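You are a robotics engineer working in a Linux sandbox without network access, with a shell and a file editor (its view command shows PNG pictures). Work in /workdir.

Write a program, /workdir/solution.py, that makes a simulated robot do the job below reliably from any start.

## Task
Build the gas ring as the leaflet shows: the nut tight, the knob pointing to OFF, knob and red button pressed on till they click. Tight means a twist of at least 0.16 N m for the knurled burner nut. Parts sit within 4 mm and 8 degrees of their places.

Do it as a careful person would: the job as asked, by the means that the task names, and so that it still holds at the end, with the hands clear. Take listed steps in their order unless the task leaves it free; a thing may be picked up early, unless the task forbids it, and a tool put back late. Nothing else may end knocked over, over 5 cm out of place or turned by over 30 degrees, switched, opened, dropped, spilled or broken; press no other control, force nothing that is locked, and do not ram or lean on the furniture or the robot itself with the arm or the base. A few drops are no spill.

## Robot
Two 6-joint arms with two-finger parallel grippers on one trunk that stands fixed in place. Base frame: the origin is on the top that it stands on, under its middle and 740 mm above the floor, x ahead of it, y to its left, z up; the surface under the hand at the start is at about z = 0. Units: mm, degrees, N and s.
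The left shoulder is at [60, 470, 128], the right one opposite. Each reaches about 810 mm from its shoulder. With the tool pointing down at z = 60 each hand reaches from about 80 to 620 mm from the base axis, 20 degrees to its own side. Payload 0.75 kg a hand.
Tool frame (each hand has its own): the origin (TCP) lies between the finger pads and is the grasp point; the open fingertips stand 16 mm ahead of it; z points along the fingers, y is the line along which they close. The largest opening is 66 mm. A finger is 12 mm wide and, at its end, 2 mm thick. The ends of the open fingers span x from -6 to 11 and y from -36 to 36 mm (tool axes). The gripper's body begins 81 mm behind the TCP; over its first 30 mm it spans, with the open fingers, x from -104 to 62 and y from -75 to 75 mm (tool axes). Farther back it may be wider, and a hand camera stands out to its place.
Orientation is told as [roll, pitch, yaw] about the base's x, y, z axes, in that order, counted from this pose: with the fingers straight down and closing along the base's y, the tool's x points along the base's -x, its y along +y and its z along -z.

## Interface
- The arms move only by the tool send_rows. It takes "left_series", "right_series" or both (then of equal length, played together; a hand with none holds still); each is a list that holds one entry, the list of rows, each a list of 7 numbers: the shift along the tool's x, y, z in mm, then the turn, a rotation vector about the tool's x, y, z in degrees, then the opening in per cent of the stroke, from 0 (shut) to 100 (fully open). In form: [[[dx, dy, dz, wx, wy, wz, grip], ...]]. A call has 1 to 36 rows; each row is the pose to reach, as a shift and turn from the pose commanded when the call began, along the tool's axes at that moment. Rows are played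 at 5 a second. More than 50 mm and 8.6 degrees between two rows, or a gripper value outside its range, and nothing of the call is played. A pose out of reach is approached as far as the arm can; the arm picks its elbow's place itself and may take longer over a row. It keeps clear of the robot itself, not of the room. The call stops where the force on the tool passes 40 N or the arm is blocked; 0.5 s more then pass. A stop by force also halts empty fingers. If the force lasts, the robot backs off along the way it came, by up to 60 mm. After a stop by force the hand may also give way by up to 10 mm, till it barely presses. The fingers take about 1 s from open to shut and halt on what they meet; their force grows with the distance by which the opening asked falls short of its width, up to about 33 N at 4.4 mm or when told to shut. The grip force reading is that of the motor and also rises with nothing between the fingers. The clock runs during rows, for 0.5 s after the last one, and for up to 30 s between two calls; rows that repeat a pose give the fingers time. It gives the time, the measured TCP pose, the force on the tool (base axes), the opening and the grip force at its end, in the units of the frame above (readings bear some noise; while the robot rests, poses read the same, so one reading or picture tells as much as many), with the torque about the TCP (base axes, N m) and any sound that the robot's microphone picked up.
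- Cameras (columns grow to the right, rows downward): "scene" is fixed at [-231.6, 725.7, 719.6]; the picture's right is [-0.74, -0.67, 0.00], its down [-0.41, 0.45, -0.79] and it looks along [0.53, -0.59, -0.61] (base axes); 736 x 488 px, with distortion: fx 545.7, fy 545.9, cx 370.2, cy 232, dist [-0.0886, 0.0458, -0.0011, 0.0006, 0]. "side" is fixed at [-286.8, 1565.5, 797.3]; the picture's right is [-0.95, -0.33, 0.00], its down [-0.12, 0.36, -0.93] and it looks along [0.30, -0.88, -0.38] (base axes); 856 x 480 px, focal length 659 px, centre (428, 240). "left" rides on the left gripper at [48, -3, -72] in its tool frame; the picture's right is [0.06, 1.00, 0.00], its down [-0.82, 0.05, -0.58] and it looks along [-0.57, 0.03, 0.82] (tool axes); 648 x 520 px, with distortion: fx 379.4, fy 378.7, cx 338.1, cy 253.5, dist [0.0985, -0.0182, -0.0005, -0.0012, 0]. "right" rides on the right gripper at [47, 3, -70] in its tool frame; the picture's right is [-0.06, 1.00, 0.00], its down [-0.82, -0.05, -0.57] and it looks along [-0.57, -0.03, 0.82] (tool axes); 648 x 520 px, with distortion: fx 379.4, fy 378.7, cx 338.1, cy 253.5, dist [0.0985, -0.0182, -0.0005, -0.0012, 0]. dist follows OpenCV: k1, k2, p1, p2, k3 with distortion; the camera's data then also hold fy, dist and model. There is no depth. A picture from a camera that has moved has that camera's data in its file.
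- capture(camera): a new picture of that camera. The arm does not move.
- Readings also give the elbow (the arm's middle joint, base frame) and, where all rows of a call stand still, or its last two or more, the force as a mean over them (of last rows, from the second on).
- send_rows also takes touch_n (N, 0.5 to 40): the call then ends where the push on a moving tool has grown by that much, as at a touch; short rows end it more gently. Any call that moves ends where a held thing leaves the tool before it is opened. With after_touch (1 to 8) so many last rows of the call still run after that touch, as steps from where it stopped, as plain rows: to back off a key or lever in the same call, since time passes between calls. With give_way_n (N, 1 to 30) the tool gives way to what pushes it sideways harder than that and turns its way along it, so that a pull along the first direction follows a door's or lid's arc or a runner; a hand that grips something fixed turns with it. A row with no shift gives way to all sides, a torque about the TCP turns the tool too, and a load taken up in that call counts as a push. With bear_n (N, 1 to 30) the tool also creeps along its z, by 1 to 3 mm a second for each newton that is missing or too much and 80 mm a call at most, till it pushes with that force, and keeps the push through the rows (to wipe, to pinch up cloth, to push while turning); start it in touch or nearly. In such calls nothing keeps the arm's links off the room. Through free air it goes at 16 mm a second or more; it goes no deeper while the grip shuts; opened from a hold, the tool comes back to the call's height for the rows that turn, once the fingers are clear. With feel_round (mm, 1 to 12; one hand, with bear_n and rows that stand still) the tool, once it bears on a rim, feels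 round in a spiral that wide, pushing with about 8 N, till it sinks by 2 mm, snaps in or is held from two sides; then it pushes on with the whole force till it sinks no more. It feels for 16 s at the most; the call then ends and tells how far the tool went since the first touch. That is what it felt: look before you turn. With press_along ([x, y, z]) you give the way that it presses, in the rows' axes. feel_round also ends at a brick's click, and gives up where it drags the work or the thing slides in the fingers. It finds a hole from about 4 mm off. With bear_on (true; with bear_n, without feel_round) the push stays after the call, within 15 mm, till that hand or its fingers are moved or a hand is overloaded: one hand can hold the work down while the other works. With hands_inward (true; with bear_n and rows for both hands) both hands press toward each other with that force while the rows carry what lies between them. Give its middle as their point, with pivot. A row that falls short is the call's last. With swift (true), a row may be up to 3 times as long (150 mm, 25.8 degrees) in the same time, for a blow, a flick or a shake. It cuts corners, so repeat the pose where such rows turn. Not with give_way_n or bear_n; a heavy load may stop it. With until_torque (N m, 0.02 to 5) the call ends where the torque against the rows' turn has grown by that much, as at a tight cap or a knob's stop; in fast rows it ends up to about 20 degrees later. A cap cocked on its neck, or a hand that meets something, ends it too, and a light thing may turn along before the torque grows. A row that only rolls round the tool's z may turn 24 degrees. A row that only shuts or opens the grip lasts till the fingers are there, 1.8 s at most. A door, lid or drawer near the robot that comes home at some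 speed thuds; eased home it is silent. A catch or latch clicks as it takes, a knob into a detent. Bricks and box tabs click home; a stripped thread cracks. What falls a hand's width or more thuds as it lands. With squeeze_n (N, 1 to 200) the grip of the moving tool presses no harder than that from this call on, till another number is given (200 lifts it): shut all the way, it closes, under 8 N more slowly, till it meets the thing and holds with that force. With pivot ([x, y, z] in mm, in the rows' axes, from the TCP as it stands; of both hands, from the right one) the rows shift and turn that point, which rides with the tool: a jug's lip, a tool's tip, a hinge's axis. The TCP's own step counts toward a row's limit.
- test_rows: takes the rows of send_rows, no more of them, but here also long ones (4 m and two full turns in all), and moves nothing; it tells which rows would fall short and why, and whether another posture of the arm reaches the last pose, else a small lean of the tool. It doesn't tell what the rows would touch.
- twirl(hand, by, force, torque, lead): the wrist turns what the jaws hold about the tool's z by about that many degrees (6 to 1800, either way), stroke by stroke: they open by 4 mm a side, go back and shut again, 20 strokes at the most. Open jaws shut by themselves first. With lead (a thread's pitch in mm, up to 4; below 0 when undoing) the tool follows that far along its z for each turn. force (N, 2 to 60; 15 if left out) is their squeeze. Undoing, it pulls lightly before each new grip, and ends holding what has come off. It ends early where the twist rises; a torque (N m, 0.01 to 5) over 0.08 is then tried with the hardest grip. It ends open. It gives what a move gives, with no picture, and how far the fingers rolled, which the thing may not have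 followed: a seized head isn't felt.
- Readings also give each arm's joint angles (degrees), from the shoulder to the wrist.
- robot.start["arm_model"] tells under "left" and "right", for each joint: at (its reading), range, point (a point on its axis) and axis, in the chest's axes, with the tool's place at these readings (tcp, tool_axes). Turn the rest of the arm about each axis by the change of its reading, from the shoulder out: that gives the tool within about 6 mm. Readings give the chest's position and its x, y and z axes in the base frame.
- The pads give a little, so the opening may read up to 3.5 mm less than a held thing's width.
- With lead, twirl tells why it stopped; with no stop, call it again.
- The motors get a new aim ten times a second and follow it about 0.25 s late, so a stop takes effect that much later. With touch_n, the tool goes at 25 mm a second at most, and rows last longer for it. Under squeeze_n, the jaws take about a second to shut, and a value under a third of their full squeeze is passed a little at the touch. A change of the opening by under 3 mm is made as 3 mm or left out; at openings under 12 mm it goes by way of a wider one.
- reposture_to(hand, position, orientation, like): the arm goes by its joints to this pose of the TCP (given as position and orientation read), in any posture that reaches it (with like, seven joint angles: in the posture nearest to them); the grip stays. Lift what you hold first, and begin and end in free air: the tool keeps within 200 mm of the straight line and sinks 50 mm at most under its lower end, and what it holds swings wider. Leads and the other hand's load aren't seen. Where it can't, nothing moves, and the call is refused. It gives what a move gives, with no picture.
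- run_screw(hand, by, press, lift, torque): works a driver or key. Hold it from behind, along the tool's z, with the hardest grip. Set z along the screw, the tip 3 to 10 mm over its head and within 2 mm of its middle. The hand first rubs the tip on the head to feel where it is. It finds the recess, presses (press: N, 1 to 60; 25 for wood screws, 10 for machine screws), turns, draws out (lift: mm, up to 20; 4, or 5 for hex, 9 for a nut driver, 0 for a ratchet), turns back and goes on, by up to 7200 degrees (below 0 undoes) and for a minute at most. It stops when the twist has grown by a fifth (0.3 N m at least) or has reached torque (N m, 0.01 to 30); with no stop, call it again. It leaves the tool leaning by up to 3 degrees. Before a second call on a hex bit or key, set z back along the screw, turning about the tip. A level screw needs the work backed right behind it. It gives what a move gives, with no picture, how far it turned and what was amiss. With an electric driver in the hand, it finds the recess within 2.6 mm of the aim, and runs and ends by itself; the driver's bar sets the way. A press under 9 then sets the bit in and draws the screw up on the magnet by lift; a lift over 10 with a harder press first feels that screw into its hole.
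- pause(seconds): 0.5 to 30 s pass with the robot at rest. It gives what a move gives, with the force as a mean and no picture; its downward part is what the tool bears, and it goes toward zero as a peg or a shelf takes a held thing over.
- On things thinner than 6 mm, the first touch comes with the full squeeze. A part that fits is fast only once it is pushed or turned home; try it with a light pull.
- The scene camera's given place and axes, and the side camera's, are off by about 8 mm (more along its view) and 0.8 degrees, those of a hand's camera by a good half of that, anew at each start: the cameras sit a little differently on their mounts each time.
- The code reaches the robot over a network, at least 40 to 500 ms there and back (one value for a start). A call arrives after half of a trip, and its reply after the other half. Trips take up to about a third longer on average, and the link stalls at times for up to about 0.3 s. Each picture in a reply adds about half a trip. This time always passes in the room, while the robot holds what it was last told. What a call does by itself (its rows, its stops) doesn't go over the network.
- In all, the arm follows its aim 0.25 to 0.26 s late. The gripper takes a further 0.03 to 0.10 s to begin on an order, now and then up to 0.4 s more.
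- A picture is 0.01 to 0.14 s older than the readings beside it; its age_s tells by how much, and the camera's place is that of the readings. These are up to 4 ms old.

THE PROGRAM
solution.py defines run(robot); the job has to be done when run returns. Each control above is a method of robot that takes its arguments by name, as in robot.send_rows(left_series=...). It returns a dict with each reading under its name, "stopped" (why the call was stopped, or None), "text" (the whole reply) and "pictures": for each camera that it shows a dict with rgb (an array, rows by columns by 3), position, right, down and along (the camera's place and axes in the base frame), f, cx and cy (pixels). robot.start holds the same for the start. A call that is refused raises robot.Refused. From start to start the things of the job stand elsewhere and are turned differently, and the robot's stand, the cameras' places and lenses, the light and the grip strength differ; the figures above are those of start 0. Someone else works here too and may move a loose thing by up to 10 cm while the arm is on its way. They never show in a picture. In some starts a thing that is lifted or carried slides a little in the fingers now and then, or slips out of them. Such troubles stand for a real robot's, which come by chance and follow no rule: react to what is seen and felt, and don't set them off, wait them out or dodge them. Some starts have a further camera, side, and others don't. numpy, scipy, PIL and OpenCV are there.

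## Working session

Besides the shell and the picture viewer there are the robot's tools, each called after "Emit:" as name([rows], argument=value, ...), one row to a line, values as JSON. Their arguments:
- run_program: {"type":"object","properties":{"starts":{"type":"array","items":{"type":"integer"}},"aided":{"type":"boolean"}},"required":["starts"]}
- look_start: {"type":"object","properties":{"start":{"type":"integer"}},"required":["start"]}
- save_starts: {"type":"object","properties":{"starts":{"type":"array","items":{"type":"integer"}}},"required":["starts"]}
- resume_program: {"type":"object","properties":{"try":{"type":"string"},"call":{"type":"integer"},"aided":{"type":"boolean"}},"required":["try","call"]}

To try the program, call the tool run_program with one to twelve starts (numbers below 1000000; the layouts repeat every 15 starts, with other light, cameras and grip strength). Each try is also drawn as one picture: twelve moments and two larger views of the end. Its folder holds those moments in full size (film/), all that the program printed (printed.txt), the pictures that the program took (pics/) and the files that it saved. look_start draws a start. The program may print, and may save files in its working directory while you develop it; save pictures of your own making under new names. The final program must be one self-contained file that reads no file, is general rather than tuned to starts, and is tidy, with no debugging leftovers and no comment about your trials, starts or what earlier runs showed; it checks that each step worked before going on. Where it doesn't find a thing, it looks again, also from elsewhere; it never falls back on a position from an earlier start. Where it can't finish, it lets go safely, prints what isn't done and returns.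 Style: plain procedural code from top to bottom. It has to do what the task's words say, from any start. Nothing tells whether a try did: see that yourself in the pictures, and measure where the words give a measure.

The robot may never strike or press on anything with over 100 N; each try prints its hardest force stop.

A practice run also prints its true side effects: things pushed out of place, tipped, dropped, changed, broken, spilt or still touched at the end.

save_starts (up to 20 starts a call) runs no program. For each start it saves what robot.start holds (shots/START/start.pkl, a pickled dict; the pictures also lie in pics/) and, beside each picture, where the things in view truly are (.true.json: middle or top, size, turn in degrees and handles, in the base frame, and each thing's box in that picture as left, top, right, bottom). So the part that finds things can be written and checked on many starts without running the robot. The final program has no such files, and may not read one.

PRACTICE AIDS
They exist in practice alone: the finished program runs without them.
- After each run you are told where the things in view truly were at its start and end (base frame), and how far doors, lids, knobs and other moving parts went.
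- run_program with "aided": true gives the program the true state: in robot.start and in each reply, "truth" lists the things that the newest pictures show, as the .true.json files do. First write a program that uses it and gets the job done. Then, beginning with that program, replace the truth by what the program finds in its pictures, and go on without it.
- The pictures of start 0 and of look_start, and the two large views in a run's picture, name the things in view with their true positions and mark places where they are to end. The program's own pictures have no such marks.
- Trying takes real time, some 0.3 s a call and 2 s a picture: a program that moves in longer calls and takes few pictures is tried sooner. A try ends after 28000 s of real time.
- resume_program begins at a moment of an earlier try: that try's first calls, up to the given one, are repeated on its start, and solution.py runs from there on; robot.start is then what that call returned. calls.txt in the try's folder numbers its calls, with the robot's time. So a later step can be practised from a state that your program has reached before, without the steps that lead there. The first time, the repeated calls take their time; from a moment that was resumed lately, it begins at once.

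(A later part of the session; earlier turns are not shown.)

```bash
cd /workdir && cat src/4_vision.py src/5_room.py
```

```text
# ---------------------------------------------------------------- pictures

# A tone is (warmth, greenness, brightness), counted from the mat's own tone. Each colour is a few clusters of tones,
# given by their mean and their spread.
COLOURS = {
    "mat": [(0.0, 0.0, 0.1, 0.04, 0.015, 0.45), (0.05, 0.01, -0.5, 0.07, 0.025, 0.5)],
    "wood": [(0.24, -0.1, 0.85, 0.12, 0.03, 0.17), (0.38, -0.125, 0.45, 0.09, 0.02, 0.22),
             (0.5, -0.1, 0.2, 0.07, 0.02, 0.25), (0.62, -0.09, -0.15, 0.08, 0.02, 0.3),
             (0.8, -0.06, -0.7, 0.12, 0.03, 0.4)],
    "blue": [(-0.53, -0.1, -0.2, 0.12, 0.025, 0.45), (-0.69, -0.07, -0.4, 0.08, 0.02, 0.35),
             (-0.65, -0.02, -0.9, 0.24, 0.03, 0.5)],
    "grey": [(-0.09, -0.13, -0.25, 0.06, 0.015, 0.45), (0.05, -0.125, -0.9, 0.11, 0.022, 0.5)],
    "black": [(-0.09, -0.17, -0.9, 0.06, 0.02, 0.55), (0.03, -0.15, -1.3, 0.1, 0.04, 0.4),
              (0.05, -0.17, -2.0, 0.2, 0.04, 0.5)],
    "rust": [(0.25, -0.16, -0.45, 0.08, 0.015, 0.4), (0.26, -0.15, -1.1, 0.1, 0.025, 0.5)],
    "brass": [(0.8, 0.16, 0.3, 0.2, 0.05, 0.4), (1.2, 0.22, -0.3, 0.15, 0.04, 0.4), (1.35, 0.32, -0.9, 0.37, 0.12, 0.5)],
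    "red": [(0.6, -0.37, 0.0, 0.28, 0.07, 0.7), (1.05, -0.58, -0.2, 0.21, 0.08, 0.4),
            (1.47, -0.7, -0.5, 0.2, 0.05, 0.4), (1.5, -0.54, -1.1, 0.26, 0.08, 0.5)],
    "white": [(0.01, -0.13, 0.7, 0.09, 0.02, 0.25), (0.15, -0.115, 0.25, 0.1, 0.015, 0.4)],
    "steel": [(0.01, -0.14, 0.3, 0.08, 0.02, 0.5), (0.2, -0.12, -0.35, 0.11, 0.02, 0.5)],
}
GROUNDS = ("mat", "wood", "blue")
TONE_LOW, TONE_STEP, TONE_COUNT = np.array([-1.5, -0.8, -2.6]), np.array([0.03, 0.015, 0.15]), (128, 96, 26)


def colour_tables():
    """For each colour and each cell of the tone space, how surely that tone shows the colour; the last entry
    stands for burnt-out pixels."""
    cells = TONE_LOW + TONE_STEP * (np.indices(TONE_COUNT).reshape(3, -1).T + 0.5)
    density = {colour: sum(np.exp(-0.5 * np.square((cells - c[:3]) / c[3:]).sum(1)) / np.prod(c[3:])
                           for c in clusters) / len(clusters) for colour, clusters in COLOURS.items()}
    weight = {colour: 1 if colour in GROUNDS else 0.04 for colour in COLOURS}
    total = sum(weight[colour] * density[colour] for colour in COLOURS) + 0.3
    burnt_out = {"white": 0.5, "wood": 0.6, "steel": 0.5}
    return {colour: np.float32(np.r_[own / (total + (1 - weight[colour]) * own), burnt_out.get(colour, 0)])
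            for colour, own in density.items()}


COLOUR_TABLES = colour_tables()


def tones_of(rgb):
    red, green, blue = cv2.split(np.log(cv2.GaussianBlur(rgb.astype(np.float32), (0, 0), 1.0) + 4))
    return cv2.merge([red - blue, green - (red + blue) / 2, (red + green + blue) / 3])


def mat_tone(tones):
    """The colour of the mat in a picture, or None if little of it shows."""
    sample = tones[::3, ::3].reshape(-1, 3)
    green = sample[(np.abs(sample[:, 0] - 0.1) < 0.25) & (np.abs(sample[:, 1] - 0.17) < 0.07) & (sample[:, 2] > 3.5)]
    return np.median(green, axis=0) if len(green) > 0.04 * len(sample) else None


def tone_cells(tones):
    cells = np.moveaxis(((tones - TONE_LOW) / TONE_STEP).astype(np.int32), -1, 0)
    return np.ravel_multi_index(cells, TONE_COUNT, mode="clip").astype(np.int32)


def camera_of(shot):
    arm = job.arms[shot.hand]
    return forward(shot.hand, shot.joints + arm.offsets) @ arm.mount


def finger_mask(shot):
    mask = np.zeros(shot.image.shape[:2], np.uint8)
    to_camera = inv(job.arms[shot.hand].mount)
    for _, vertices, faces in finger_solids(shot.width, base=True):
        pixels = project(shot.lens, apply(to_camera, surface_points(vertices[faces], 8)))
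        cv2.fillConvexPoly(mask, cv2.convexHull(np.clip(pixels, -3000, 3000).astype(np.int32)), 1)
    return cv2.dilate(mask, np.ones((7, 7), np.uint8)) > 0


def look(hand):
    arm = job.arms[hand]
    picture = job.robot.capture(camera=hand)["pictures"][hand]
    lens = SimpleNamespace(fx=picture["f"], fy=picture.get("fy", picture["f"]), cx=picture["cx"], cy=picture["cy"],
                           dist=np.array(picture.get("dist", np.zeros(5)), float))
    if arm.mount is None:
        given = pose(picture["position"])
        given[:3, :3] = Rotation.from_matrix(np.c_[picture["right"], picture["down"], picture["along"]]).as_matrix()
        arm.mount = arm.given_mount = inv(arm.read) @ given
    tones = tones_of(picture["rgb"])
    tone = mat_tone(tones)
    if tone is not None:
        arm.tones.append(tone)
    shot = SimpleNamespace(hand=hand, lens=lens, joints=arm.joints, width=arm.width,
                           image=cv2.GaussianBlur(picture["rgb"], (0, 0), 0.6),
                           cells=tone_cells(tones - np.median(arm.tones or [(0.08, 0.16, 4.7)], axis=0)))
    shot.cells[shot.image.min(2) > 225] = -1
    shot.blocked = finger_mask(shot)
    return shot


def likeness(shot, colour):
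    """For each pixel, from 0 to 1, how surely it shows this colour."""
    return COLOUR_TABLES[colour][shot.cells]


def clearness(shot, points):
    """For each point, from 0 to 1, how well the shot shows it: not if the stand is in the way or the light too bright."""
    local = apply(inv(camera_of(shot)), points)
    seen, clear = in_picture(shot, local), np.zeros(len(points))
    column, row = np.round(project(shot.lens, local[seen])).astype(int).T
    cells = shot.cells[row, column]
    clear[seen] = np.where(cells < 0, 0.2, 1.01 - COLOUR_TABLES["blue"][cells])
    return clear


def in_picture(shot, points):
    """Which points, given in the camera's axes, lie in the picture and not behind the fingers."""
    pixels = np.round(project(shot.lens, points)).astype(int)
    size = np.array(shot.blocked.shape[::-1])
    inside = (pixels > 3).all(1) & (pixels < size - 4).all(1) & (norm(points[:, :2], axis=1) < 1.3 * points[:, 2])
    inside[inside] = ~shot.blocked[pixels[inside, 1], pixels[inside, 0]]
    return inside


def hidden(mesh, M, points):
    """Which points lie behind a mesh; M and the points are in the camera's axes."""
    quads, normals = apply(M, mesh.vertices)[mesh.faces], mesh.normals @ M[:3, :3].T
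    distance = (quads[:, 0] * normals).sum(1)
    facing = (distance < 0) & (quads[:, :, 2].min(1) > 5)
    quads, normals, distance = quads[facing], normals[facing], distance[facing]
    ranges = norm(points, axis=1)
    rays = points / ranges[:, None]
    through = np.ones((len(points), len(quads)), bool)
    for k in range(4):
        through &= rays @ np.cross(quads[:, k], quads[:, (k + 1) % 4]).T <= 1e-9
    i, j = np.nonzero(through)
    behind = np.zeros(len(points), bool)
    behind[i[distance[j] / np.minimum((rays[i] * normals[j]).sum(1), -1e-9) < ranges[i] - 0.6]] = True
    return behind


def visible_edges(shot, mesh, M, screens=()):
    """Points along the edges of a mesh that show in the shot, with their pixels and outward normals."""
    vertices = apply(M, mesh.vertices)
    front = (vertices[mesh.faces[:, 0]] * (mesh.normals @ M[:3, :3].T)).sum(1) < 0
    a, b, face, twin = mesh.edges.T
    rim = front[face] != front[twin]
    shown = np.nonzero((rim | mesh.sharp & front[face]) & (np.maximum(vertices[a, 2], vertices[b, 2]) > 15))[0]
    ranges = np.maximum(norm(vertices[a[shown]] + vertices[b[shown]], axis=1) / 2, 40)
    lengths = norm(vertices[a[shown]] - vertices[b[shown]], axis=1) * shot.lens.fx / ranges
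    ends = np.r_[0, np.cumsum(lengths)]
    along = np.arange(0.5, ends[-1], np.clip(ends[-1] / 900, 2.5, 7))
    k = np.searchsorted(ends, along) - 1
    edge, share = shown[k], (along - ends[k]) / lengths[k]
    runs = mesh.vertices[b[edge]] - mesh.vertices[a[edge]]
    points = mesh.vertices[a[edge]] + runs * share[:, None]
    keep = in_picture(shot, apply(M, points))
    for screen, S in [(mesh, M), *screens]:
        keep[keep] = ~hidden(screen, S, apply(M, points[keep]))
    edge, points, runs = edge[keep], points[keep], runs[keep]
    pixels = project(shot.lens, apply(M, points))
    runs = project(shot.lens, apply(M, points + 0.1 * runs / norm(runs, axis=1, keepdims=True))) - pixels
    runs *= (np.where(front[face[edge]], 1, -1) / (norm(runs, axis=1) + 1e-9))[:, None]
    return SimpleNamespace(points=points, pixels=pixels, normals=np.c_[-runs[:, 1], runs[:, 0]], rim=rim[edge],
                           colours=mesh.colours[np.where(front[face[edge]], face[edge], twin[edge])])


def slopes(image, edges, reach):
    """How an image changes along the normals of edge points, at each half pixel within reach."""
    offsets = np.arange(-reach - 1.5, reach + 1.6, 0.5)
    total = 0
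    for side in (-1.5, 0, 1.5):
        centres = edges.pixels + side * edges.normals[:, ::-1] * (1, -1)
        grid = (centres[:, None] + edges.normals[:, None] * offsets[:, None]).astype(np.float32)
        total = total + np.float32(cv2.remap(image, grid, None, cv2.INTER_LINEAR, borderMode=cv2.BORDER_REPLICATE))
    return offsets[2:-2], (total[:, 4:] + total[:, 3:-1] - total[:, 1:-3] - total[:, :-4]) / 6


def match_edges(shot, mesh, M, reach, screens=()):
    """Finds the picture's edge near each edge point. A long reach takes only rims, by their colour."""
    edges = visible_edges(shot, mesh, M, screens)
    edges.found, edges.offsets = np.zeros(len(edges.points), bool), np.zeros(len(edges.points))
    if len(edges.points) == 0:
        return edges
    offsets, change = slopes(shot.image, edges, reach)
    strength = norm(change, axis=2)
    if reach > 6:
        strength[:] = 0
        for colour in set(edges.colours[edges.rim]) & set(COLOURS):
            own = edges.rim & (edges.colours == colour)
            strength[own] = -30 * slopes(likeness(shot, colour), edges, reach)[1][own]
    before, middle, after = strength[:, :-2], strength[:, 1:-1], strength[:, 2:]
    peaks = np.where((middle >= before) & (middle > after) & (middle > 4), middle, 0)
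    best = (np.sqrt(peaks) * np.exp(-(offsets[1:-1] / reach) ** 2)).argmax(1)
    before, middle, after, peak = (v[np.arange(len(best)), best] for v in (before, middle, after, peaks))
    edges.found = peak > 0
    edges.offsets = offsets[1:-1][best] + 0.25 * (before - after) / np.minimum(before - 2 * middle + after, -1e-6)
    return edges


def fit(terms, spread, reaches, start=None):
    """Fits meshes to pictures. Each term is (shot, mesh, place, screens): place(x) gives the mesh's pose in the
    camera's axes for the unknowns x, which are expected within `spread` of zero. Returns x and, for each term,
    the share of its edge points that meet an edge of the picture, and their number."""
    spread = np.array(spread, float)
    x = np.zeros(len(spread)) if start is None else np.array(start, float)
    for reach in reaches:
        rows, misses, weights, agreement = [], [], [], []
        for shot, mesh, place, screens in terms:
            M = place(x)
            edges = match_edges(shot, mesh, M, reach, screens)
            agreement.append((np.sum(edges.found & (np.abs(edges.offsets) < 1.2)) / max(len(edges.found), 1),
                              len(edges.found)))
            points, pixels, normals = (v[edges.found] for v in (edges.points, edges.pixels, edges.normals))
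            moved = np.array([apply(place(x + step), points) for step in 0.01 * np.eye(len(x))])
            rows.append(((project(shot.lens, moved) - pixels) * normals).sum(2).T / 0.01)
            misses.append(edges.offsets[edges.found])
            weights.append(np.full(len(points), min(0.4, 60 / max(len(points), 1)) * (3 / max(reach, 3))))
        rows, misses, weights = np.concatenate(rows), np.concatenate(misses), np.concatenate(weights)
        step = np.zeros(len(x))
        for scale in np.array([1, 0.5, 0.3, 0.25, 0.25, 0.25]) * reach:
            weighted = rows.T * (weights / (1 + ((rows @ step - misses) / scale) ** 2))
            step = np.linalg.solve(weighted @ rows + np.diag(spread ** -2), weighted @ misses - x / spread ** 2)
        x = x + step
    return x, np.array(agreement)


def pooled(agreement):
    """The share of edge points that agree, over several terms of a fit."""
    return agreement[:, 0] @ agreement[:, 1] / (agreement[:, 1].sum() + 5)


def fit_near_or_far(terms, spread):
    """The better of two fits: one that trusts the expected poses, and one that first seeks the rims by their colour."""
    return max((fit(terms, spread, reaches) for reaches in [(6, 5, 4, 3, 3), (16, 12, 8, 6, 4, 3, 3)]),
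               key=lambda found: found[1][:, 0] @ np.sqrt(found[1][:, 1]))


def match_colours(shot, mesh, T, span):
    """Slides the mesh's coloured silhouette over the picture by up to `span` pixels. Tells the pixel of its centre
    where it fits best, the area in square mm that speaks for it less that against it (votes), its whole area, and by
    how much its colours show more inside it than around it (contrast)."""
    M = inv(camera_of(shot)) @ T
    vertices, centre = apply(M, mesh.vertices), apply(M, mesh.centre)
    pixels = np.clip(project(shot.lens, vertices), -300, np.array(shot.blocked.shape[::-1]) + 300)
    corner = np.floor(pixels.min(0)).astype(int) - 6
    size = (np.ceil((pixels.max(0) - corner) / 2) + 4).astype(int)
    names, labels = np.unique(mesh.colours, return_inverse=True)
    quads, canvas = vertices[mesh.faces], np.zeros(2 * size[::-1], np.uint8)
    front = np.nonzero((quads[:, 0] * (mesh.normals @ M[:3, :3].T)).sum(1) < 0)[0]
    polygons = np.round((pixels - corner) * 16).astype(np.int32)[mesh.faces]
    for k in front[np.argsort(-norm(quads[front].mean(1), axis=1) + 100 * mesh.painted[front])]:
        cv2.fillConvexPoly(canvas, polygons[k], int(labels[k]) + 1, shift=4)
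    canvas = canvas[::2, ::2]
    wanted = [corner[k] - span + 2 * np.arange(size[k] + span) for k in (1, 0)]
    window = np.ix_(*(np.clip(wanted[k], 0, shot.blocked.shape[k] - 1) for k in (0, 1)))
    shown = ~shot.blocked[window] & (window[0] == wanted[0][:, None]) & (window[1] == wanted[1])
    likes = {label + 1: COLOUR_TABLES[colour][shot.cells[window]] for label, colour in enumerate(names)
             if colour in COLOURS and (canvas == label + 1).any()}
    votes = sum((cv2.matchTemplate((2 * like - 1) * shown, np.float32(canvas == label), cv2.TM_CCORR)
                 for label, like in likes.items()), np.zeros((span + 1, span + 1)))
    row, column = np.unravel_index(votes.argmax(), votes.shape)
    under = np.s_[row:row + size[1], column:column + size[0]]
    like = np.max([np.zeros(shown.shape), *likes.values()], axis=0)[under]
    away = cv2.distanceTransform(np.uint8(canvas == 0), cv2.DIST_L2, 3)
    inside, around = (like[shown[under] & band] for band in (away == 0, (away > 1) & (away < 3.5)))
    cell = (2 * centre[2] / shot.lens.fx) ** 2
    return SimpleNamespace(pixel=project(shot.lens, centre) + 2 * np.array([column, row]) - span,
                           votes=votes.max() * cell, area=max(np.count_nonzero(canvas), 1) * cell,
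                           contrast=inside.sum() / (len(inside) + 1) - around.sum() / (len(around) + 1))


def slide_to_colours(shots, mesh, T, span):
    """T shifted, at about its height, to where the shots show the mesh's colours, and how much of them it covers."""
    centre = apply(T, mesh.centre)
    normal = np.diag([1e-4, 1e-4, 0.5])
    target, total = normal @ centre, 0
    for shot in shots:
        camera = camera_of(shot)
        reach = int(span * shot.lens.fx / norm(centre - camera[:3, 3]) / 2) * 2
        match = match_colours(shot, mesh, T, reach)
        ray = on_plane(shot.lens, camera, match.pixel, 0)[0] - camera[:3, 3]
        across = (np.eye(3) - np.outer(ray, ray) / ray.dot(ray)) * np.clip(match.votes / match.area, 0.01, 1) ** 2
        normal, target, total = normal + across, target + across @ camera[:3, 3], total + match.votes
    return pose(np.linalg.solve(normal, target) - centre) @ T, total / len(shots)
# ---------------------------------------------------------------- keeping clear

def column(x, y, radius, height):
    return lathe("other", [(radius, 0), (radius, height), (0, height)], 16, pose((x, y, 0)))


ROBOT = shape(column(0, 0, 48, 55), column(0, 0, 25, 400), *[column(x, y, radius, height) for x, y, _ in SHOULDER.values()
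                                                             for radius, height in [(100, 25), (62, 150)]])
MAT_BORDER = MAT.cloud[(np.abs(MAT.cloud[:, :2]) > (145, 395)).any(1) & (MAT.cloud[:, 2] > -1)]
HAND_BODY = shape(block("other", -104, 62, -75, 75, -200, -81), block("other", 30, 70, -25, 25, -110, -58),
                  block("other", -21, 36, -55, 55, -81, -42))
HAND_CORNERS = np.array([*itertools.product((-104, 66), (-75, 75), (-81, -200)), (70, 0, -58)], float)


def off_the_mat(points):
    """How far points lie outside the mat along its x and its y; below zero is inside."""
    return np.abs(apply(inv(job.mat), points)[..., :2]) - MAT.vertices[:, :2].max(0)


def above_ground(points):
    """How high points are over the mat or the table."""
    return points[..., 2] - (MAT_TOP if job.mat is None else np.where(off_the_mat(points).max(-1) < 0, MAT_TOP, 0))


def obstacles(but=None):
    """Points on everything that stands on the table, but for one part."""
    clouds = [ROBOT.cloud[::5], *job.scenery]
    clouds += [apply(job.stand, STAND.cloud)] if job.stand is not None else []
    clouds += [apply(part.pose, part.kind.mesh.cloud) for part in job.parts if part is not but and not part.held]
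    return np.concatenate(clouds)


@functools.cache
def fingers(width):
    return shape(*finger_solids(width, base=True))


def hand_cloud(T, opening):
    return apply(T, np.r_[fingers(round(opening)).cloud, HAND_BODY.cloud[::11]])


def arm_cloud(hand):
    """Points on a hand and on what it holds."""
    arm = job.arms[hand]
    load = [apply(arm.load.pose, arm.load.kind.mesh.cloud)] if arm.load else []
    return np.concatenate([hand_cloud(tool(hand), arm.width), *load])


def gap_to(T, opening, cloud):
    """About how far the hand at pose T stays from the cloud's points, up to 40 mm."""
    x, y, z = inv(T)[:3, :3] @ (cloud - T[:3, 3]).T
    near = (z < 56) & (z > -240) & (np.abs(x + 17) < 127) & (np.abs(y) < 115)
    x, y, z, half = x[near], np.abs(y[near]), z[near], opening / 2
    back = np.clip((16 - z) / 50, 0, 1)
    finger = np.maximum.reduce([z - 16, -36 - z, 0.93 * (-1.4 - 18 * back - x), x - 8.6 - 9.5 * back,
                                half + 5 * back - y, 0.9 * (y - half - 2 - 24 * back)])
    base = np.maximum.reduce([z + 34, -81 - z, -21 - x, x - 36, y - half - 42])
    camera = np.maximum.reduce([z + 58, -110 - z, 30 - x, x - 70, y - 25])
    body = np.maximum.reduce([z + 81, -200 - z, -104 - x, x - 62, y - 75])
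    return np.minimum.reduce([finger, base, camera, body]).min(initial=40)


def clearance(T, opening, cloud):
    """The same for the cloud and the table."""
    tips = [(x, side * (opening / 2 + 2), 16) for x in (-1.4, 8.6) for side in (-1, 1)]
    return min(gap_to(T, opening, cloud), above_ground(apply(T, np.r_[HAND_CORNERS, tips])).min())


def accepted(hand, poses):
    """Whether the robot finds that the hand can go through these poses without meeting the robot's own body."""
    arm = job.arms[hand]
    picked = np.array(poses)[np.unique(np.linspace(0, len(poses) - 1, 36).astype(int))]
    rows = rows_for(hand, joints_for(hand, picked) - arm.offsets)
    return "would fall short" not in job.robot.test_rows(**{hand + "_series": [rows]})["text"]


def way_to(hand, T):
    """Tool poses along the lowest way to T that keeps the hand and its load clear of everything, or None."""
    arm, start, cloud = job.arms[hand], tool(hand), np.r_[obstacles(), arm_cloud(other(hand))]
    tree = cKDTree(cloud) if arm.load else None

    def room(P):
        gap = clearance(P, arm.opening, cloud)
        if arm.load:
            carried = apply(P @ arm.seating, arm.load.kind.mesh.cloud[::4])
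            gap = min(gap, tree.query(carried, distance_upper_bound=40)[0].min(), above_ground(carried).min())
        return gap

    needed = min(15, room(start) - 2, room(T) - 2)
    lowest = min(start[2, 3], T[2, 3])
    for height in np.arange(lowest, max(lowest + 1, 300), 20):
        poses = swing(hand, start, T, height)
        if joint_room(hand, poses).min() > -4 and all(room(P) >= needed for P in poses) and accepted(hand, poses):
            return poses
    return None


def home(hand):
    return yaw(-15 * side_of(hand), (300, side_of(hand) * 480, 240)) @ FINGERS_DOWN


def go(hand, T):
    """Takes the hand to T; if there is no straight way, then from higher up or from a high pose on its own side."""
    if job.arms[hand].adrift:
        renew_command(hand)
    for stop in (None, rise(60) @ tool(hand), home(hand)):
        if stop is not None and (poses := way_to(hand, stop)) is not None:
            follow(hand, joints_for(hand, poses))
        if (poses := way_to(hand, T)) is not None:
            return follow(hand, joints_for(hand, poses))["done"]
    return False


def go_home(hand):
    return norm(step_between(tool(hand), home(hand))) < 40 or go(hand, home(hand))


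def travel(hand, T):
    """Like go, after the other hand has made room."""
    go_home(other(hand))
    return go(hand, T)
```

```bash
cd /workdir && cat src/6_survey.py src/7_parts.py
```

```text
# ---------------------------------------------------------------- calibration and survey

GRID = np.stack(np.meshgrid(np.arange(-150, 700, 3.0), np.arange(-680, 680, 3.0), indexing="ij"), -1)
SIGHT_LINE = pose((48, 0, -72)) @ pitch(-18)  # from the hand camera past the fingertips, in the tool's axes
ARM_SPREAD = [2.5, 1.2, 1.2, 4, 2.5, 4] + [4, 4, 8, 0.5, 0.5, 0.5]  # joint offsets, then the camera's seat
CALIBRATION_SPREAD = np.array(ARM_SPREAD * 2 + [1e4] * 6)
STAND_VIEWS = [(0, 300, -10, 22), (0, 280, 45, 25), (-110, 230, 60, 18), (-120, 190, 0, 18), (-80, 240, -60, 18),
               (0, 280, -50, 22), (0, 290, 0, 48)]  # (x on the stand, distance, bearing, slant)
TABLE_VIEWS = [(330, 200, 390, 0, 15), (450, 370, 400, 0, 15), (250, 430, 400, 0, 10), (110, 310, 390, 20, 8),
               (150, 170, 380, 0, 12)]  # (x, y on the hand's own side, distance, bearing, slant)


def viewpoint(hand, target, distance, turn=0.0, slant=18.0):
    """The tool pose whose camera looks at the target from a distance, slanted away from the shoulder."""
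    facing = yaw(bearing(target - SHOULDER[hand]) + turn, target) @ pitch(-slant) @ FINGERS_DOWN
    return facing @ rise(-distance) @ inv(SIGHT_LINE)


def view(hand, target, distance, turn=0.0, slant=18.0):
    """Takes a picture of the target from the nearest viewpoint that can be reached, or returns None."""
    choices = itertools.product((0, 10, 20, -10, 30), (0, 25, -25, 50, -50), (0, -30, 40))
    for more_slant, more_turn, farther in sorted(choices, key=lambda c: norm(np.array(c) / (10, 25, 30))):
        T = viewpoint(hand, np.array(target, float), distance + farther, turn + more_turn, slant + more_slant)
        if joint_room(hand, T) > 0 and clearance(T, job.arms[hand].opening, obstacles()) > 15 and travel(hand, T):
            return look(hand)
    return None


def top_view(shots, colour, height):
    """A map over GRID of how surely the level plane at that height has the colour; NaN where no shot sees it."""
    points = np.concatenate([GRID, np.full(GRID.shape[:2] + (1,), height)], -1).reshape(-1, 3)
    total, weights = np.zeros(len(points)), np.zeros(len(points))
    for shot in shots:
        local = apply(inv(camera_of(shot)), points)
        seen = in_picture(shot, local)
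        column, row = np.round(project(shot.lens, local[seen])).astype(int).T
        weight = (300 / norm(local[seen], axis=1)) ** 4 * (1 if colour == "blue" else clearness(shot, points[seen]))
        total[seen] += weight * likeness(shot, colour)[row, column]
        weights[seen] += weight
    return np.where(weights > 0.005, total / (weights + 1e-9), np.nan).reshape(GRID.shape[:2])


def patches(mask, join=1):
    """The connected patches of a mask over GRID as arrays of points, largest first."""
    count, labels = cv2.connectedComponents(cv2.dilate(np.uint8(mask), np.ones((join, join), np.uint8)))
    return sorted((GRID[mask & (labels == k)] for k in range(1, count)), key=len, reverse=True)


def sight_stand(shot, guesses):
    """The stand's pose in the camera's axes, searched around the guesses, or None."""
    T = max((slide_to_colours([shot], STAND, guess, 70) for guess in guesses), key=lambda found: found[1])[0]
    to_camera = inv(camera_of(shot))
    best = (0.55, None)
    for turn in (0, 4, -4):
        def place(x):
            return to_camera @ nudge(T @ yaw(turn), x, (0, 0, 50))
        x, agreement = fit([(shot, STAND, place, ())], [15, 15, 15, 5, 5, 5], (24, 16, 12, 8, 8, 5, 4, 3, 3))
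        if agreement[0, 0] > best[0] and agreement[0, 1] > 150:
            best = (agreement[0, 0], place(x))
        if best[0] > 0.72:
            break
    return best[1]


def find_stand(hand):
    """Looks over the table until the stand is found. Returns the shot and the stand's pose in its camera's axes."""
    for x, y, turn in [(290, 30, 0), (290, 30, 30), (300, 200, 0), (420, 50, 0), (170, 50, 0), (300, -120, 0)]:
        shot = view(hand, (x, side_of(hand) * y, 60), 380, side_of(hand) * turn, 25)
        blue = patches(top_view([shot], "blue", 60) > 0.5, 3) if shot else []
        if blue and len(blue[0]) > 500:
            centre = np.r_[cv2.minEnclosingCircle(np.float32(blue[0]))[0], MAT_TOP]
            M = sight_stand(shot, [yaw(angle, centre) for angle in range(0, 360, 10)])
            if M is not None:
                return shot, M
    raise Unfinished("the stand was not found")


def adopt(x):
    """Takes x as the calibration: both arms' errors, then the places of the stand and the mat."""
    for arm, errors in zip(job.arms.values(), x[:24].reshape(2, 12)):
        arm.offsets, arm.mount = errors[:6], arm.given_mount @ pose(errors[6:9], errors[9:])
    job.stand, job.mat = (yaw(angle, (px, py, MAT_TOP)) for px, py, angle in x[24:].reshape(2, 3))
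    job.calibration = x


def calibrate_roughly(sightings):
    """Makes the calibration agree with the stand's poses as the cameras saw them."""
    def misses(x):
        adopt(x)
        steps = [step_between(M @ rise(150), inv(camera_of(shot)) @ job.stand @ rise(150)) for shot, M in sightings]
        return np.r_[np.ravel(np.array(steps) / (0.7, 0.7, 0.7, 0.2, 0.2, 0.2)), x / CALIBRATION_SPREAD]
    adopt(least_squares(misses, job.calibration, loss="soft_l1", f_scale=2, max_nfev=12,
                        x_scale=np.minimum(CALIBRATION_SPREAD, 5)).x)


def calibrate_finely(shots):
    """Makes the calibration agree with the edges of the stand, the mat and the fingers in all shots."""
    green = np.concatenate([patch for patch in patches(top_view(shots, "mat", MAT_TOP) > 0.6) if len(patch) > 300])
    middle, size, angle = cv2.minAreaRect(np.float32(green))
    x = np.r_[job.calibration[:27], middle, (angle + (0 if size[0] < size[1] else 90) + 90) % 180 - 90]
    adopt(x)

    def placing(shot, name):
        def place(step):
            adopt(x + step)
            return inv(camera_of(shot)) @ getattr(job, name) if name else inv(job.arms[shot.hand].mount)
        return place

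    terms = [(shot, STAND, placing(shot, "stand"), ()) for shot in shots]
    terms += [(shot, MAT, placing(shot, "mat"), [(STAND, inv(camera_of(shot)) @ job.stand)]) for shot in shots]
    for hand in HANDS:
        for shot in [shot for shot in shots if shot.hand == hand][:3]:
            bare = SimpleNamespace(**{**vars(shot), "blocked": np.zeros_like(shot.blocked)})
            terms.append((bare, shape(*finger_solids(shot.width)), placing(shot, None), ()))
    step, agreement = fit(terms, CALIBRATION_SPREAD, (20, 10, 6, 4, 3, 2))
    adopt(x + step)
    return agreement


def survey(hand, aside=0):
    """Pictures of the hand's own half of the table."""
    shots = [view(hand, (x, side_of(hand) * y, 10), distance, side_of(hand) * (turn + aside), slant + abs(aside) / 3)
             for x, y, distance, turn, slant in TABLE_VIEWS]
    return [shot for shot in shots if shot]


def calibrate():
    """Finds the errors of the arms' readings and of the cameras' seats, and where the stand and the mat are."""
    sightings, shots = [], []
    for hand in HANDS:
        sightings.append(find_stand(hand))
        if len(sightings) == 1:
            first = camera_of(sightings[0][0]) @ sightings[0][1]
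            adopt(np.r_[np.zeros(24), first[:2, 3], bearing(first[:3, 0]), np.zeros(3)])
        calibrate_roughly(sightings)
        for along, distance, turn, slant in STAND_VIEWS:
            shot = view(hand, apply(job.stand, (along, 0, 45)), distance, side_of(hand) * turn, slant)
            M = sight_stand(shot, [job.stand]) if shot else None
            if M is not None:
                sightings.append((shot, M))
                calibrate_roughly(sightings)
        if sum(shot.hand == hand for shot, _ in sightings) < 4:
            raise Unfinished(f"the {hand} camera could not be calibrated")
        shots += survey(hand)
    shots += [shot for shot, _ in sightings]
    calibrate_finely(shots)
    return shots
# ---------------------------------------------------------------- finding the parts

UPRIGHT, INVERTED, LYING = np.eye(4), pitch(180), pitch(90)
ON_ITS_SIDES = [pose(turn=(90, 0, 0)), pose(turn=(-90, 0, 0))]


def grasps(centre, spins, width, gap, tilts, beyond=(5, 2.5), ahead=3.0, cost=0.0):
    """Ways to hold a part about a centre: the fingers close across `width`, along the part's y turned by a spin, and
    are tilted about that line; their tips reach `beyond` the centre. Shallow grasps cost more."""
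    return [SimpleNamespace(pose=yaw(spin, centre) @ pitch(tilt) @ FINGERS_DOWN @ pose((-ahead, 0, reach - 16)),
                            width=width, opening=min(width + 2 * gap, STROKE), cost=cost + (beyond[0] - reach) / 3)
            for spin in spins for tilt in tilts for reach in beyond]


ALL_ROUND, FROM_BELOW = range(-180, 180, 10), range(75, 290, 15)

# radii: the part's ring seen from above; symmetry: the turn after which it looks the same, 0 for any; rests: how it
# may lie; seats: its places on the stand or the cross; entry and stop: how high over its seat it meets the mouth, and
# where it stops unless it is screwed or pressed; steepest: the tilt of the hand allowed there.
DRIP_RING = SimpleNamespace(
    name="drip ring", mesh=RING, colours=["steel"], radii=(58, 104), symmetry=0, rests=[UPRIGHT, INVERTED],
    grasps=grasps((57.5, 0, 12), (90, 270), 3, 8, (-10, 0, 10), (6, 4)) + grasps((73.5, 0, 5), (90, 270), 35, 8, [180]),
    seats=[rise(49)], entry=23, stop=0, steepest=12)
BURNER_CROSS = SimpleNamespace(
    name="cross", mesh=CROSS, colours=["rust"], radii=(0, 40), symmetry=90, rests=[UPRIGHT, INVERTED],
    grasps=grasps((0, 0, 10), [45], 52, 7, (-10, -5, 0, 5, 10, 170, 180, 190), (6, 4)),
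    seats=[rise(36)], entry=17, stop=0, steepest=12)
BURNER_NUT = SimpleNamespace(
    name="nut", mesh=NUT, colours=["brass"], radii=(0, 14), symmetry=0, rests=[UPRIGHT, LYING, INVERTED],
    grasps=grasps((0, 0, 9), [0], 28.4, 7, ALL_ROUND, (6, 4, 2), 0),
    seats=[rise(56)], entry=14, stop=6, steepest=22)
BURNER_HEAD = SimpleNamespace(
    name="head", mesh=HEAD, colours=["grey", "black"], radii=(0, 16), symmetry=0, rests=[UPRIGHT, LYING, INVERTED],
    grasps=grasps((0, 0, 21), [0], 30.6, 5, ALL_ROUND),
    seats=[pose(38 * heading(angle) + (0, 0, 8)) for angle in range(0, 360, 90)], entry=12, stop=0, steepest=25)
PAN_SUPPORT = SimpleNamespace(
    name="support", mesh=SUPPORT, colours=["black"], radii=(0, 11), symmetry=360, rests=[UPRIGHT] + ON_ITS_SIDES,
    grasps=(grasps((-2, 0, 35), (0, 180), 8.6, 8, range(-45, 50, 5), (7, 4))
            + grasps((-45, 0, 38), (0, 180), 8.6, 8, range(-40, 50, 10), [6], cost=8)
            + grasps((0, 0, 10), (90, 270), 19.8, 7, FROM_BELOW, (3, 1.5))),
    seats=[yaw(angle) @ pose((123.3, 0, 58.6)) for angle in SOCKET_ANGLES], entry=21.4, stop=0, steepest=46)
GAS_KNOB = SimpleNamespace(
    name="knob", mesh=KNOB, colours=["white"], radii=(0, 16), symmetry=360, rests=[UPRIGHT, *ON_ITS_SIDES, INVERTED],
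    grasps=(grasps((0, 0, 20), (0, 180), 11.4, 8, range(-30, 35, 5), (5, 3))
            + grasps((0, 0, 7), range(0, 360, 20), 30.3, 6, range(-30, 35, 10), [3], cost=2)
            + grasps((0, 0, 6), range(0, 360, 15), 30.3, 6, FROM_BELOW, [4])),
    seats=[pose((*KNOB_SPINDLE, 37.1))], entry=9, stop=4, steepest=32)
RED_BUTTON = SimpleNamespace(
    name="button", mesh=BUTTON, colours=["red"], radii=(0, 10), symmetry=0, rests=[UPRIGHT, LYING, INVERTED],
    grasps=grasps((0, 0, 11), [0], 18.3, 7, ALL_ROUND, (6, 3)) + grasps((0, 0, 5), [0], 18.3, 7, FROM_BELOW, (4, 2)),
    seats=[pose((*BUTTON_SPINDLE, 37.1))], entry=9, stop=4, steepest=32)
KINDS = [DRIP_RING, BURNER_CROSS, BURNER_NUT, BURNER_HEAD, PAN_SUPPORT, GAS_KNOB, RED_BUTTON]  # in the leaflet's order
PRESSED = (GAS_KNOB, RED_BUTTON)
RESTING = [5, 5, 2, 4, 4, 8]  # how far a part's pose may be from a first guess


def set_down(mesh, turned, place):
    """The mesh, turned so, resting on the mat or the table with its centre over the place."""
    T = pose(np.r_[place[:2], 0] - apply(turned, mesh.centre)) @ turned
    return rise(-above_ground(apply(T, mesh.cloud)).min()) @ T


def resting_ways(kind, place):
    """The ways in which a part may lie at a place, as (rest, lean, turn) with the turn being the whole one."""
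    leans = [np.eye(4)]
    outside = off_the_mat(np.r_[place[:2], 0])
    for axis in (0, 1):
        if abs(outside[axis]) < kind.radii[1] + 8 and outside[1 - axis] < 10:
            outward = job.mat[:3, axis] * np.sign((np.r_[place[:2], 0] - job.mat[:3, 3]) @ job.mat[:3, axis])
            steepest = np.degrees(np.arctan2(MAT_TOP, 0.8 * kind.radii[1]))
            leans += [pose(turn=np.cross((0, 0, 1), outward) * steepest * share) for share in (0.55, 1)]
    for number, rest in enumerate(kind.rests):
        period = kind.symmetry if abs(rest[2, 2]) > 0.9 else 360
        for lean in leans if number == 0 else leans[:1]:
            yield [lean @ yaw(angle) @ rest for angle in np.arange(0, max(period, 1), 12)]


def screens_for(shot, but):
    """The things of known pose that may hide a part in a shot."""
    things = [(STAND, job.stand), (MAT_FITTINGS, job.mat)]
    things += [(part.kind.mesh, part.pose) for part in job.parts if (part.seat is not None or part.held) and part is not but]
    beside = other(shot.hand)
    if norm(tool(beside)[:3, 3] - home(beside)[:3, 3]) > 40:
        things.append((fingers(round(job.arms[beside].width, 1)), tool(beside)))
    return [(mesh, inv(camera_of(shot)) @ T) for mesh, T in things]


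def fit_part(kind, shots, T, spread, but=None):
    """Fits a part near T to the shots. Tells its pose, the share of its edges that agree, and how its colours match."""
    mesh = kind.mesh
    terms = [(shot, mesh, lambda x, M=inv(camera_of(shot)): M @ nudge(T, x, mesh.centre), screens_for(shot, but))
             for shot in shots]
    x, agreement = fit_near_or_far(terms, spread)
    T = nudge(T, x, mesh.centre)
    matches = [match_colours(shot, mesh, T, 0) for shot in shots]
    votes, contrast = np.mean([(match.votes, match.contrast) for match in matches], axis=0)
    return SimpleNamespace(kind=kind, pose=T, agreement=pooled(agreement), votes=votes, contrast=contrast,
                           score=pooled(agreement) + contrast)


def measure(kind, shots, place, span, known=None):
    """The best pose of a part of this kind near a place, among all the ways it may lie, or None."""
    finds = [fit_part(kind, shots, known.pose, RESTING, known)] if known else []
    for turns in resting_ways(kind, place):
        tries = [slide_to_colours(shots, kind.mesh, set_down(kind.mesh, turned, place), span) for turned in turns]
        for T, votes in sorted(tries, key=lambda found: -found[1])[:3]:
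            if votes > 0.7 * max([found.votes for found in finds], default=0):
                finds.append(fit_part(kind, shots, T, RESTING, known))
    most = max([1.0] + [found.votes for found in finds])

    def merit(found):
        afloat = abs(above_ground(apply(found.pose, kind.mesh.cloud)).min())
        return found.votes / most + found.agreement + 0.05 * (found.pose[2, 2] > 0.8) - np.clip(afloat - 4, 0, 6) / 20

    best = max(finds, key=merit, default=None)
    return best if best and best.agreement > 0.4 and best.score > 0.9 else None


def best_shots(shots, point, count=3):
    """The shots that show a point and its surroundings best."""
    around = np.array([point + radius * heading(angle) for angle in range(0, 360, 45) for radius in (8, 18)])
    clear = np.array([clearness(shot, around) for shot in shots])
    merits = clear.mean(1) ** 3 * (clear.min(1) > 0) / [norm(camera_of(shot)[:3, 3] - point) ** 2 for shot in shots]
    return [shots[k] for k in np.argsort(-merits)[:count] if merits[k] > merits.max() / 6]


def likely_places(kind, shots, height):
    """Places where the shots show something of the kind's colour and size at that height, best first."""
    colour = np.nan_to_num(np.fmax.reduce([top_view(shots, name, height) for name in kind.colours]))
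    ground = np.nan_to_num(top_view(shots, "mat", height) + top_view(shots, "wood", height))
    inner, outer = kind.radii
    distance = 3 * norm(np.indices((81, 81)) - 40, axis=0)
    on, around = (distance >= inner) & (distance <= outer), (distance > outer + 3) & (distance < outer + 14)
    response = cv2.filter2D(colour, -1, on / on.sum()) - 0.4 * cv2.filter2D(colour + 1 - ground, -1, around / around.sum())
    peaks = (response == cv2.dilate(response, np.ones((9, 9), np.uint8))) & (response > 0.08) & job.table
    return [np.r_[place, height] for place in GRID[peaks][np.argsort(-response[peaks])]]


def core_of(part):
    """Points inside a part."""
    return apply(part.pose, 0.8 * part.kind.mesh.cloud[::5] + 0.2 * part.kind.mesh.centre)


def distance_to(points, parts, stand=True):
    """How near the points come to one of these parts, or to the stand."""
    clouds = [apply(job.stand, STAND.cloud)] * stand + [apply(part.pose, part.kind.mesh.cloud) for part in parts]
    return cKDTree(points).query(np.concatenate([np.zeros((0, 3)), *clouds]), distance_upper_bound=50)[0].min(initial=50)


def middle_of(part):
    return apply(part.pose, part.kind.mesh.centre)


def on_table(point):
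    cell = np.round((point[:2] - GRID[0, 0]) / 3).astype(int)
    return (cell >= 0).all() and (cell < job.table.shape).all() and job.table[tuple(cell)]


def find_all(shots, kinds, known):
    """The parts of these kinds that the shots show on the table besides the known ones, the plainest first."""
    finds, apart = [], []
    for kind in kinds:
        heights = {round(0.8 * np.ptp(apply(rest, kind.mesh.vertices)[:, 2]) / 10) * 10 + 4 for rest in kind.rests}
        for place in [place for height in heights for place in likely_places(kind, shots, height)[:5 + 4 * len(kind.seats)]]:
            seeing = best_shots(shots, place)
            if seeing and distance_to(place[None], known + [found for found in finds if found.score > 1.3]) > 12:
                finds += filter(None, [measure(kind, seeing, place, 45 if kind is PAN_SUPPORT else 15)])
    for found in sorted(finds, key=lambda found: -found.score):
        if on_table(middle_of(found)) and distance_to(core_of(found), known + apart) > 4:
            apart.append(found)
    return [SimpleNamespace(kind=found.kind, pose=found.pose, held=False, seat=None, clicked=False, refused=[], found=found)
            for found in apart]


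def missing(kind):
    return sum(part.kind is kind for part in job.parts) < len(kind.seats)


def take_stock(shots):
    """Adds the parts that the shots show to those that are known."""
    for part in find_all(shots, list(filter(missing, KINDS)), job.parts):
        if missing(part.kind):
            job.parts.append(part)


def map_table(shots):
    """Marks the free table top and enters the leaflet, the wall and the mat's holders as obstacles."""
    ground = np.nan_to_num(top_view(shots, "wood", 0)) + np.nan_to_num(top_view(shots, "mat", MAT_TOP))
    top = np.concatenate([patch for patch in patches(ground > 0.5) if len(patch) > 1000])
    near, far = np.percentile(top[:, 0], [0.2, 99.8])
    job.table = (GRID[..., 0] > near) & (GRID[..., 0] < far)
    for x, y, radius in [(0, 0, 55)] + [(x, y, 108) for x, y, _ in SHOULDER.values()]:
        job.table &= norm(GRID - (x, y), axis=2) > radius
    job.scenery = [shape(block("other", far, far + 1, -700, 700, 0, 400)).cloud[::40],
                   apply(job.mat, np.r_[MAT_FITTINGS.cloud, MAT_BORDER])]
    behind = job.table & (off_the_mat(np.dstack([GRID, ground]))[..., 0] > 0) & (GRID[..., 0] > job.mat[0, 3])
    paper = patches(behind & (np.fmax(top_view(shots, "white", 0), top_view(shots, "steel", 0)) > 0.5) & (ground < 0.3))
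    if paper and len(paper[0]) > 1500:
        foot = np.percentile(paper[0][:, 0], 0.5)
        sides = np.percentile(paper[0][paper[0][:, 0] < foot + 25, 1], [0, 100])
        job.scenery.append(shape(block("other", 0, 1, *sides, 0, 330, pitch(35, (foot, 0, 0)))).cloud[::8])
        job.table &= ~((GRID[..., 0] > foot) & (np.abs(GRID[..., 1] - sides.mean()) < np.ptp(sides) / 2 + 10))
```

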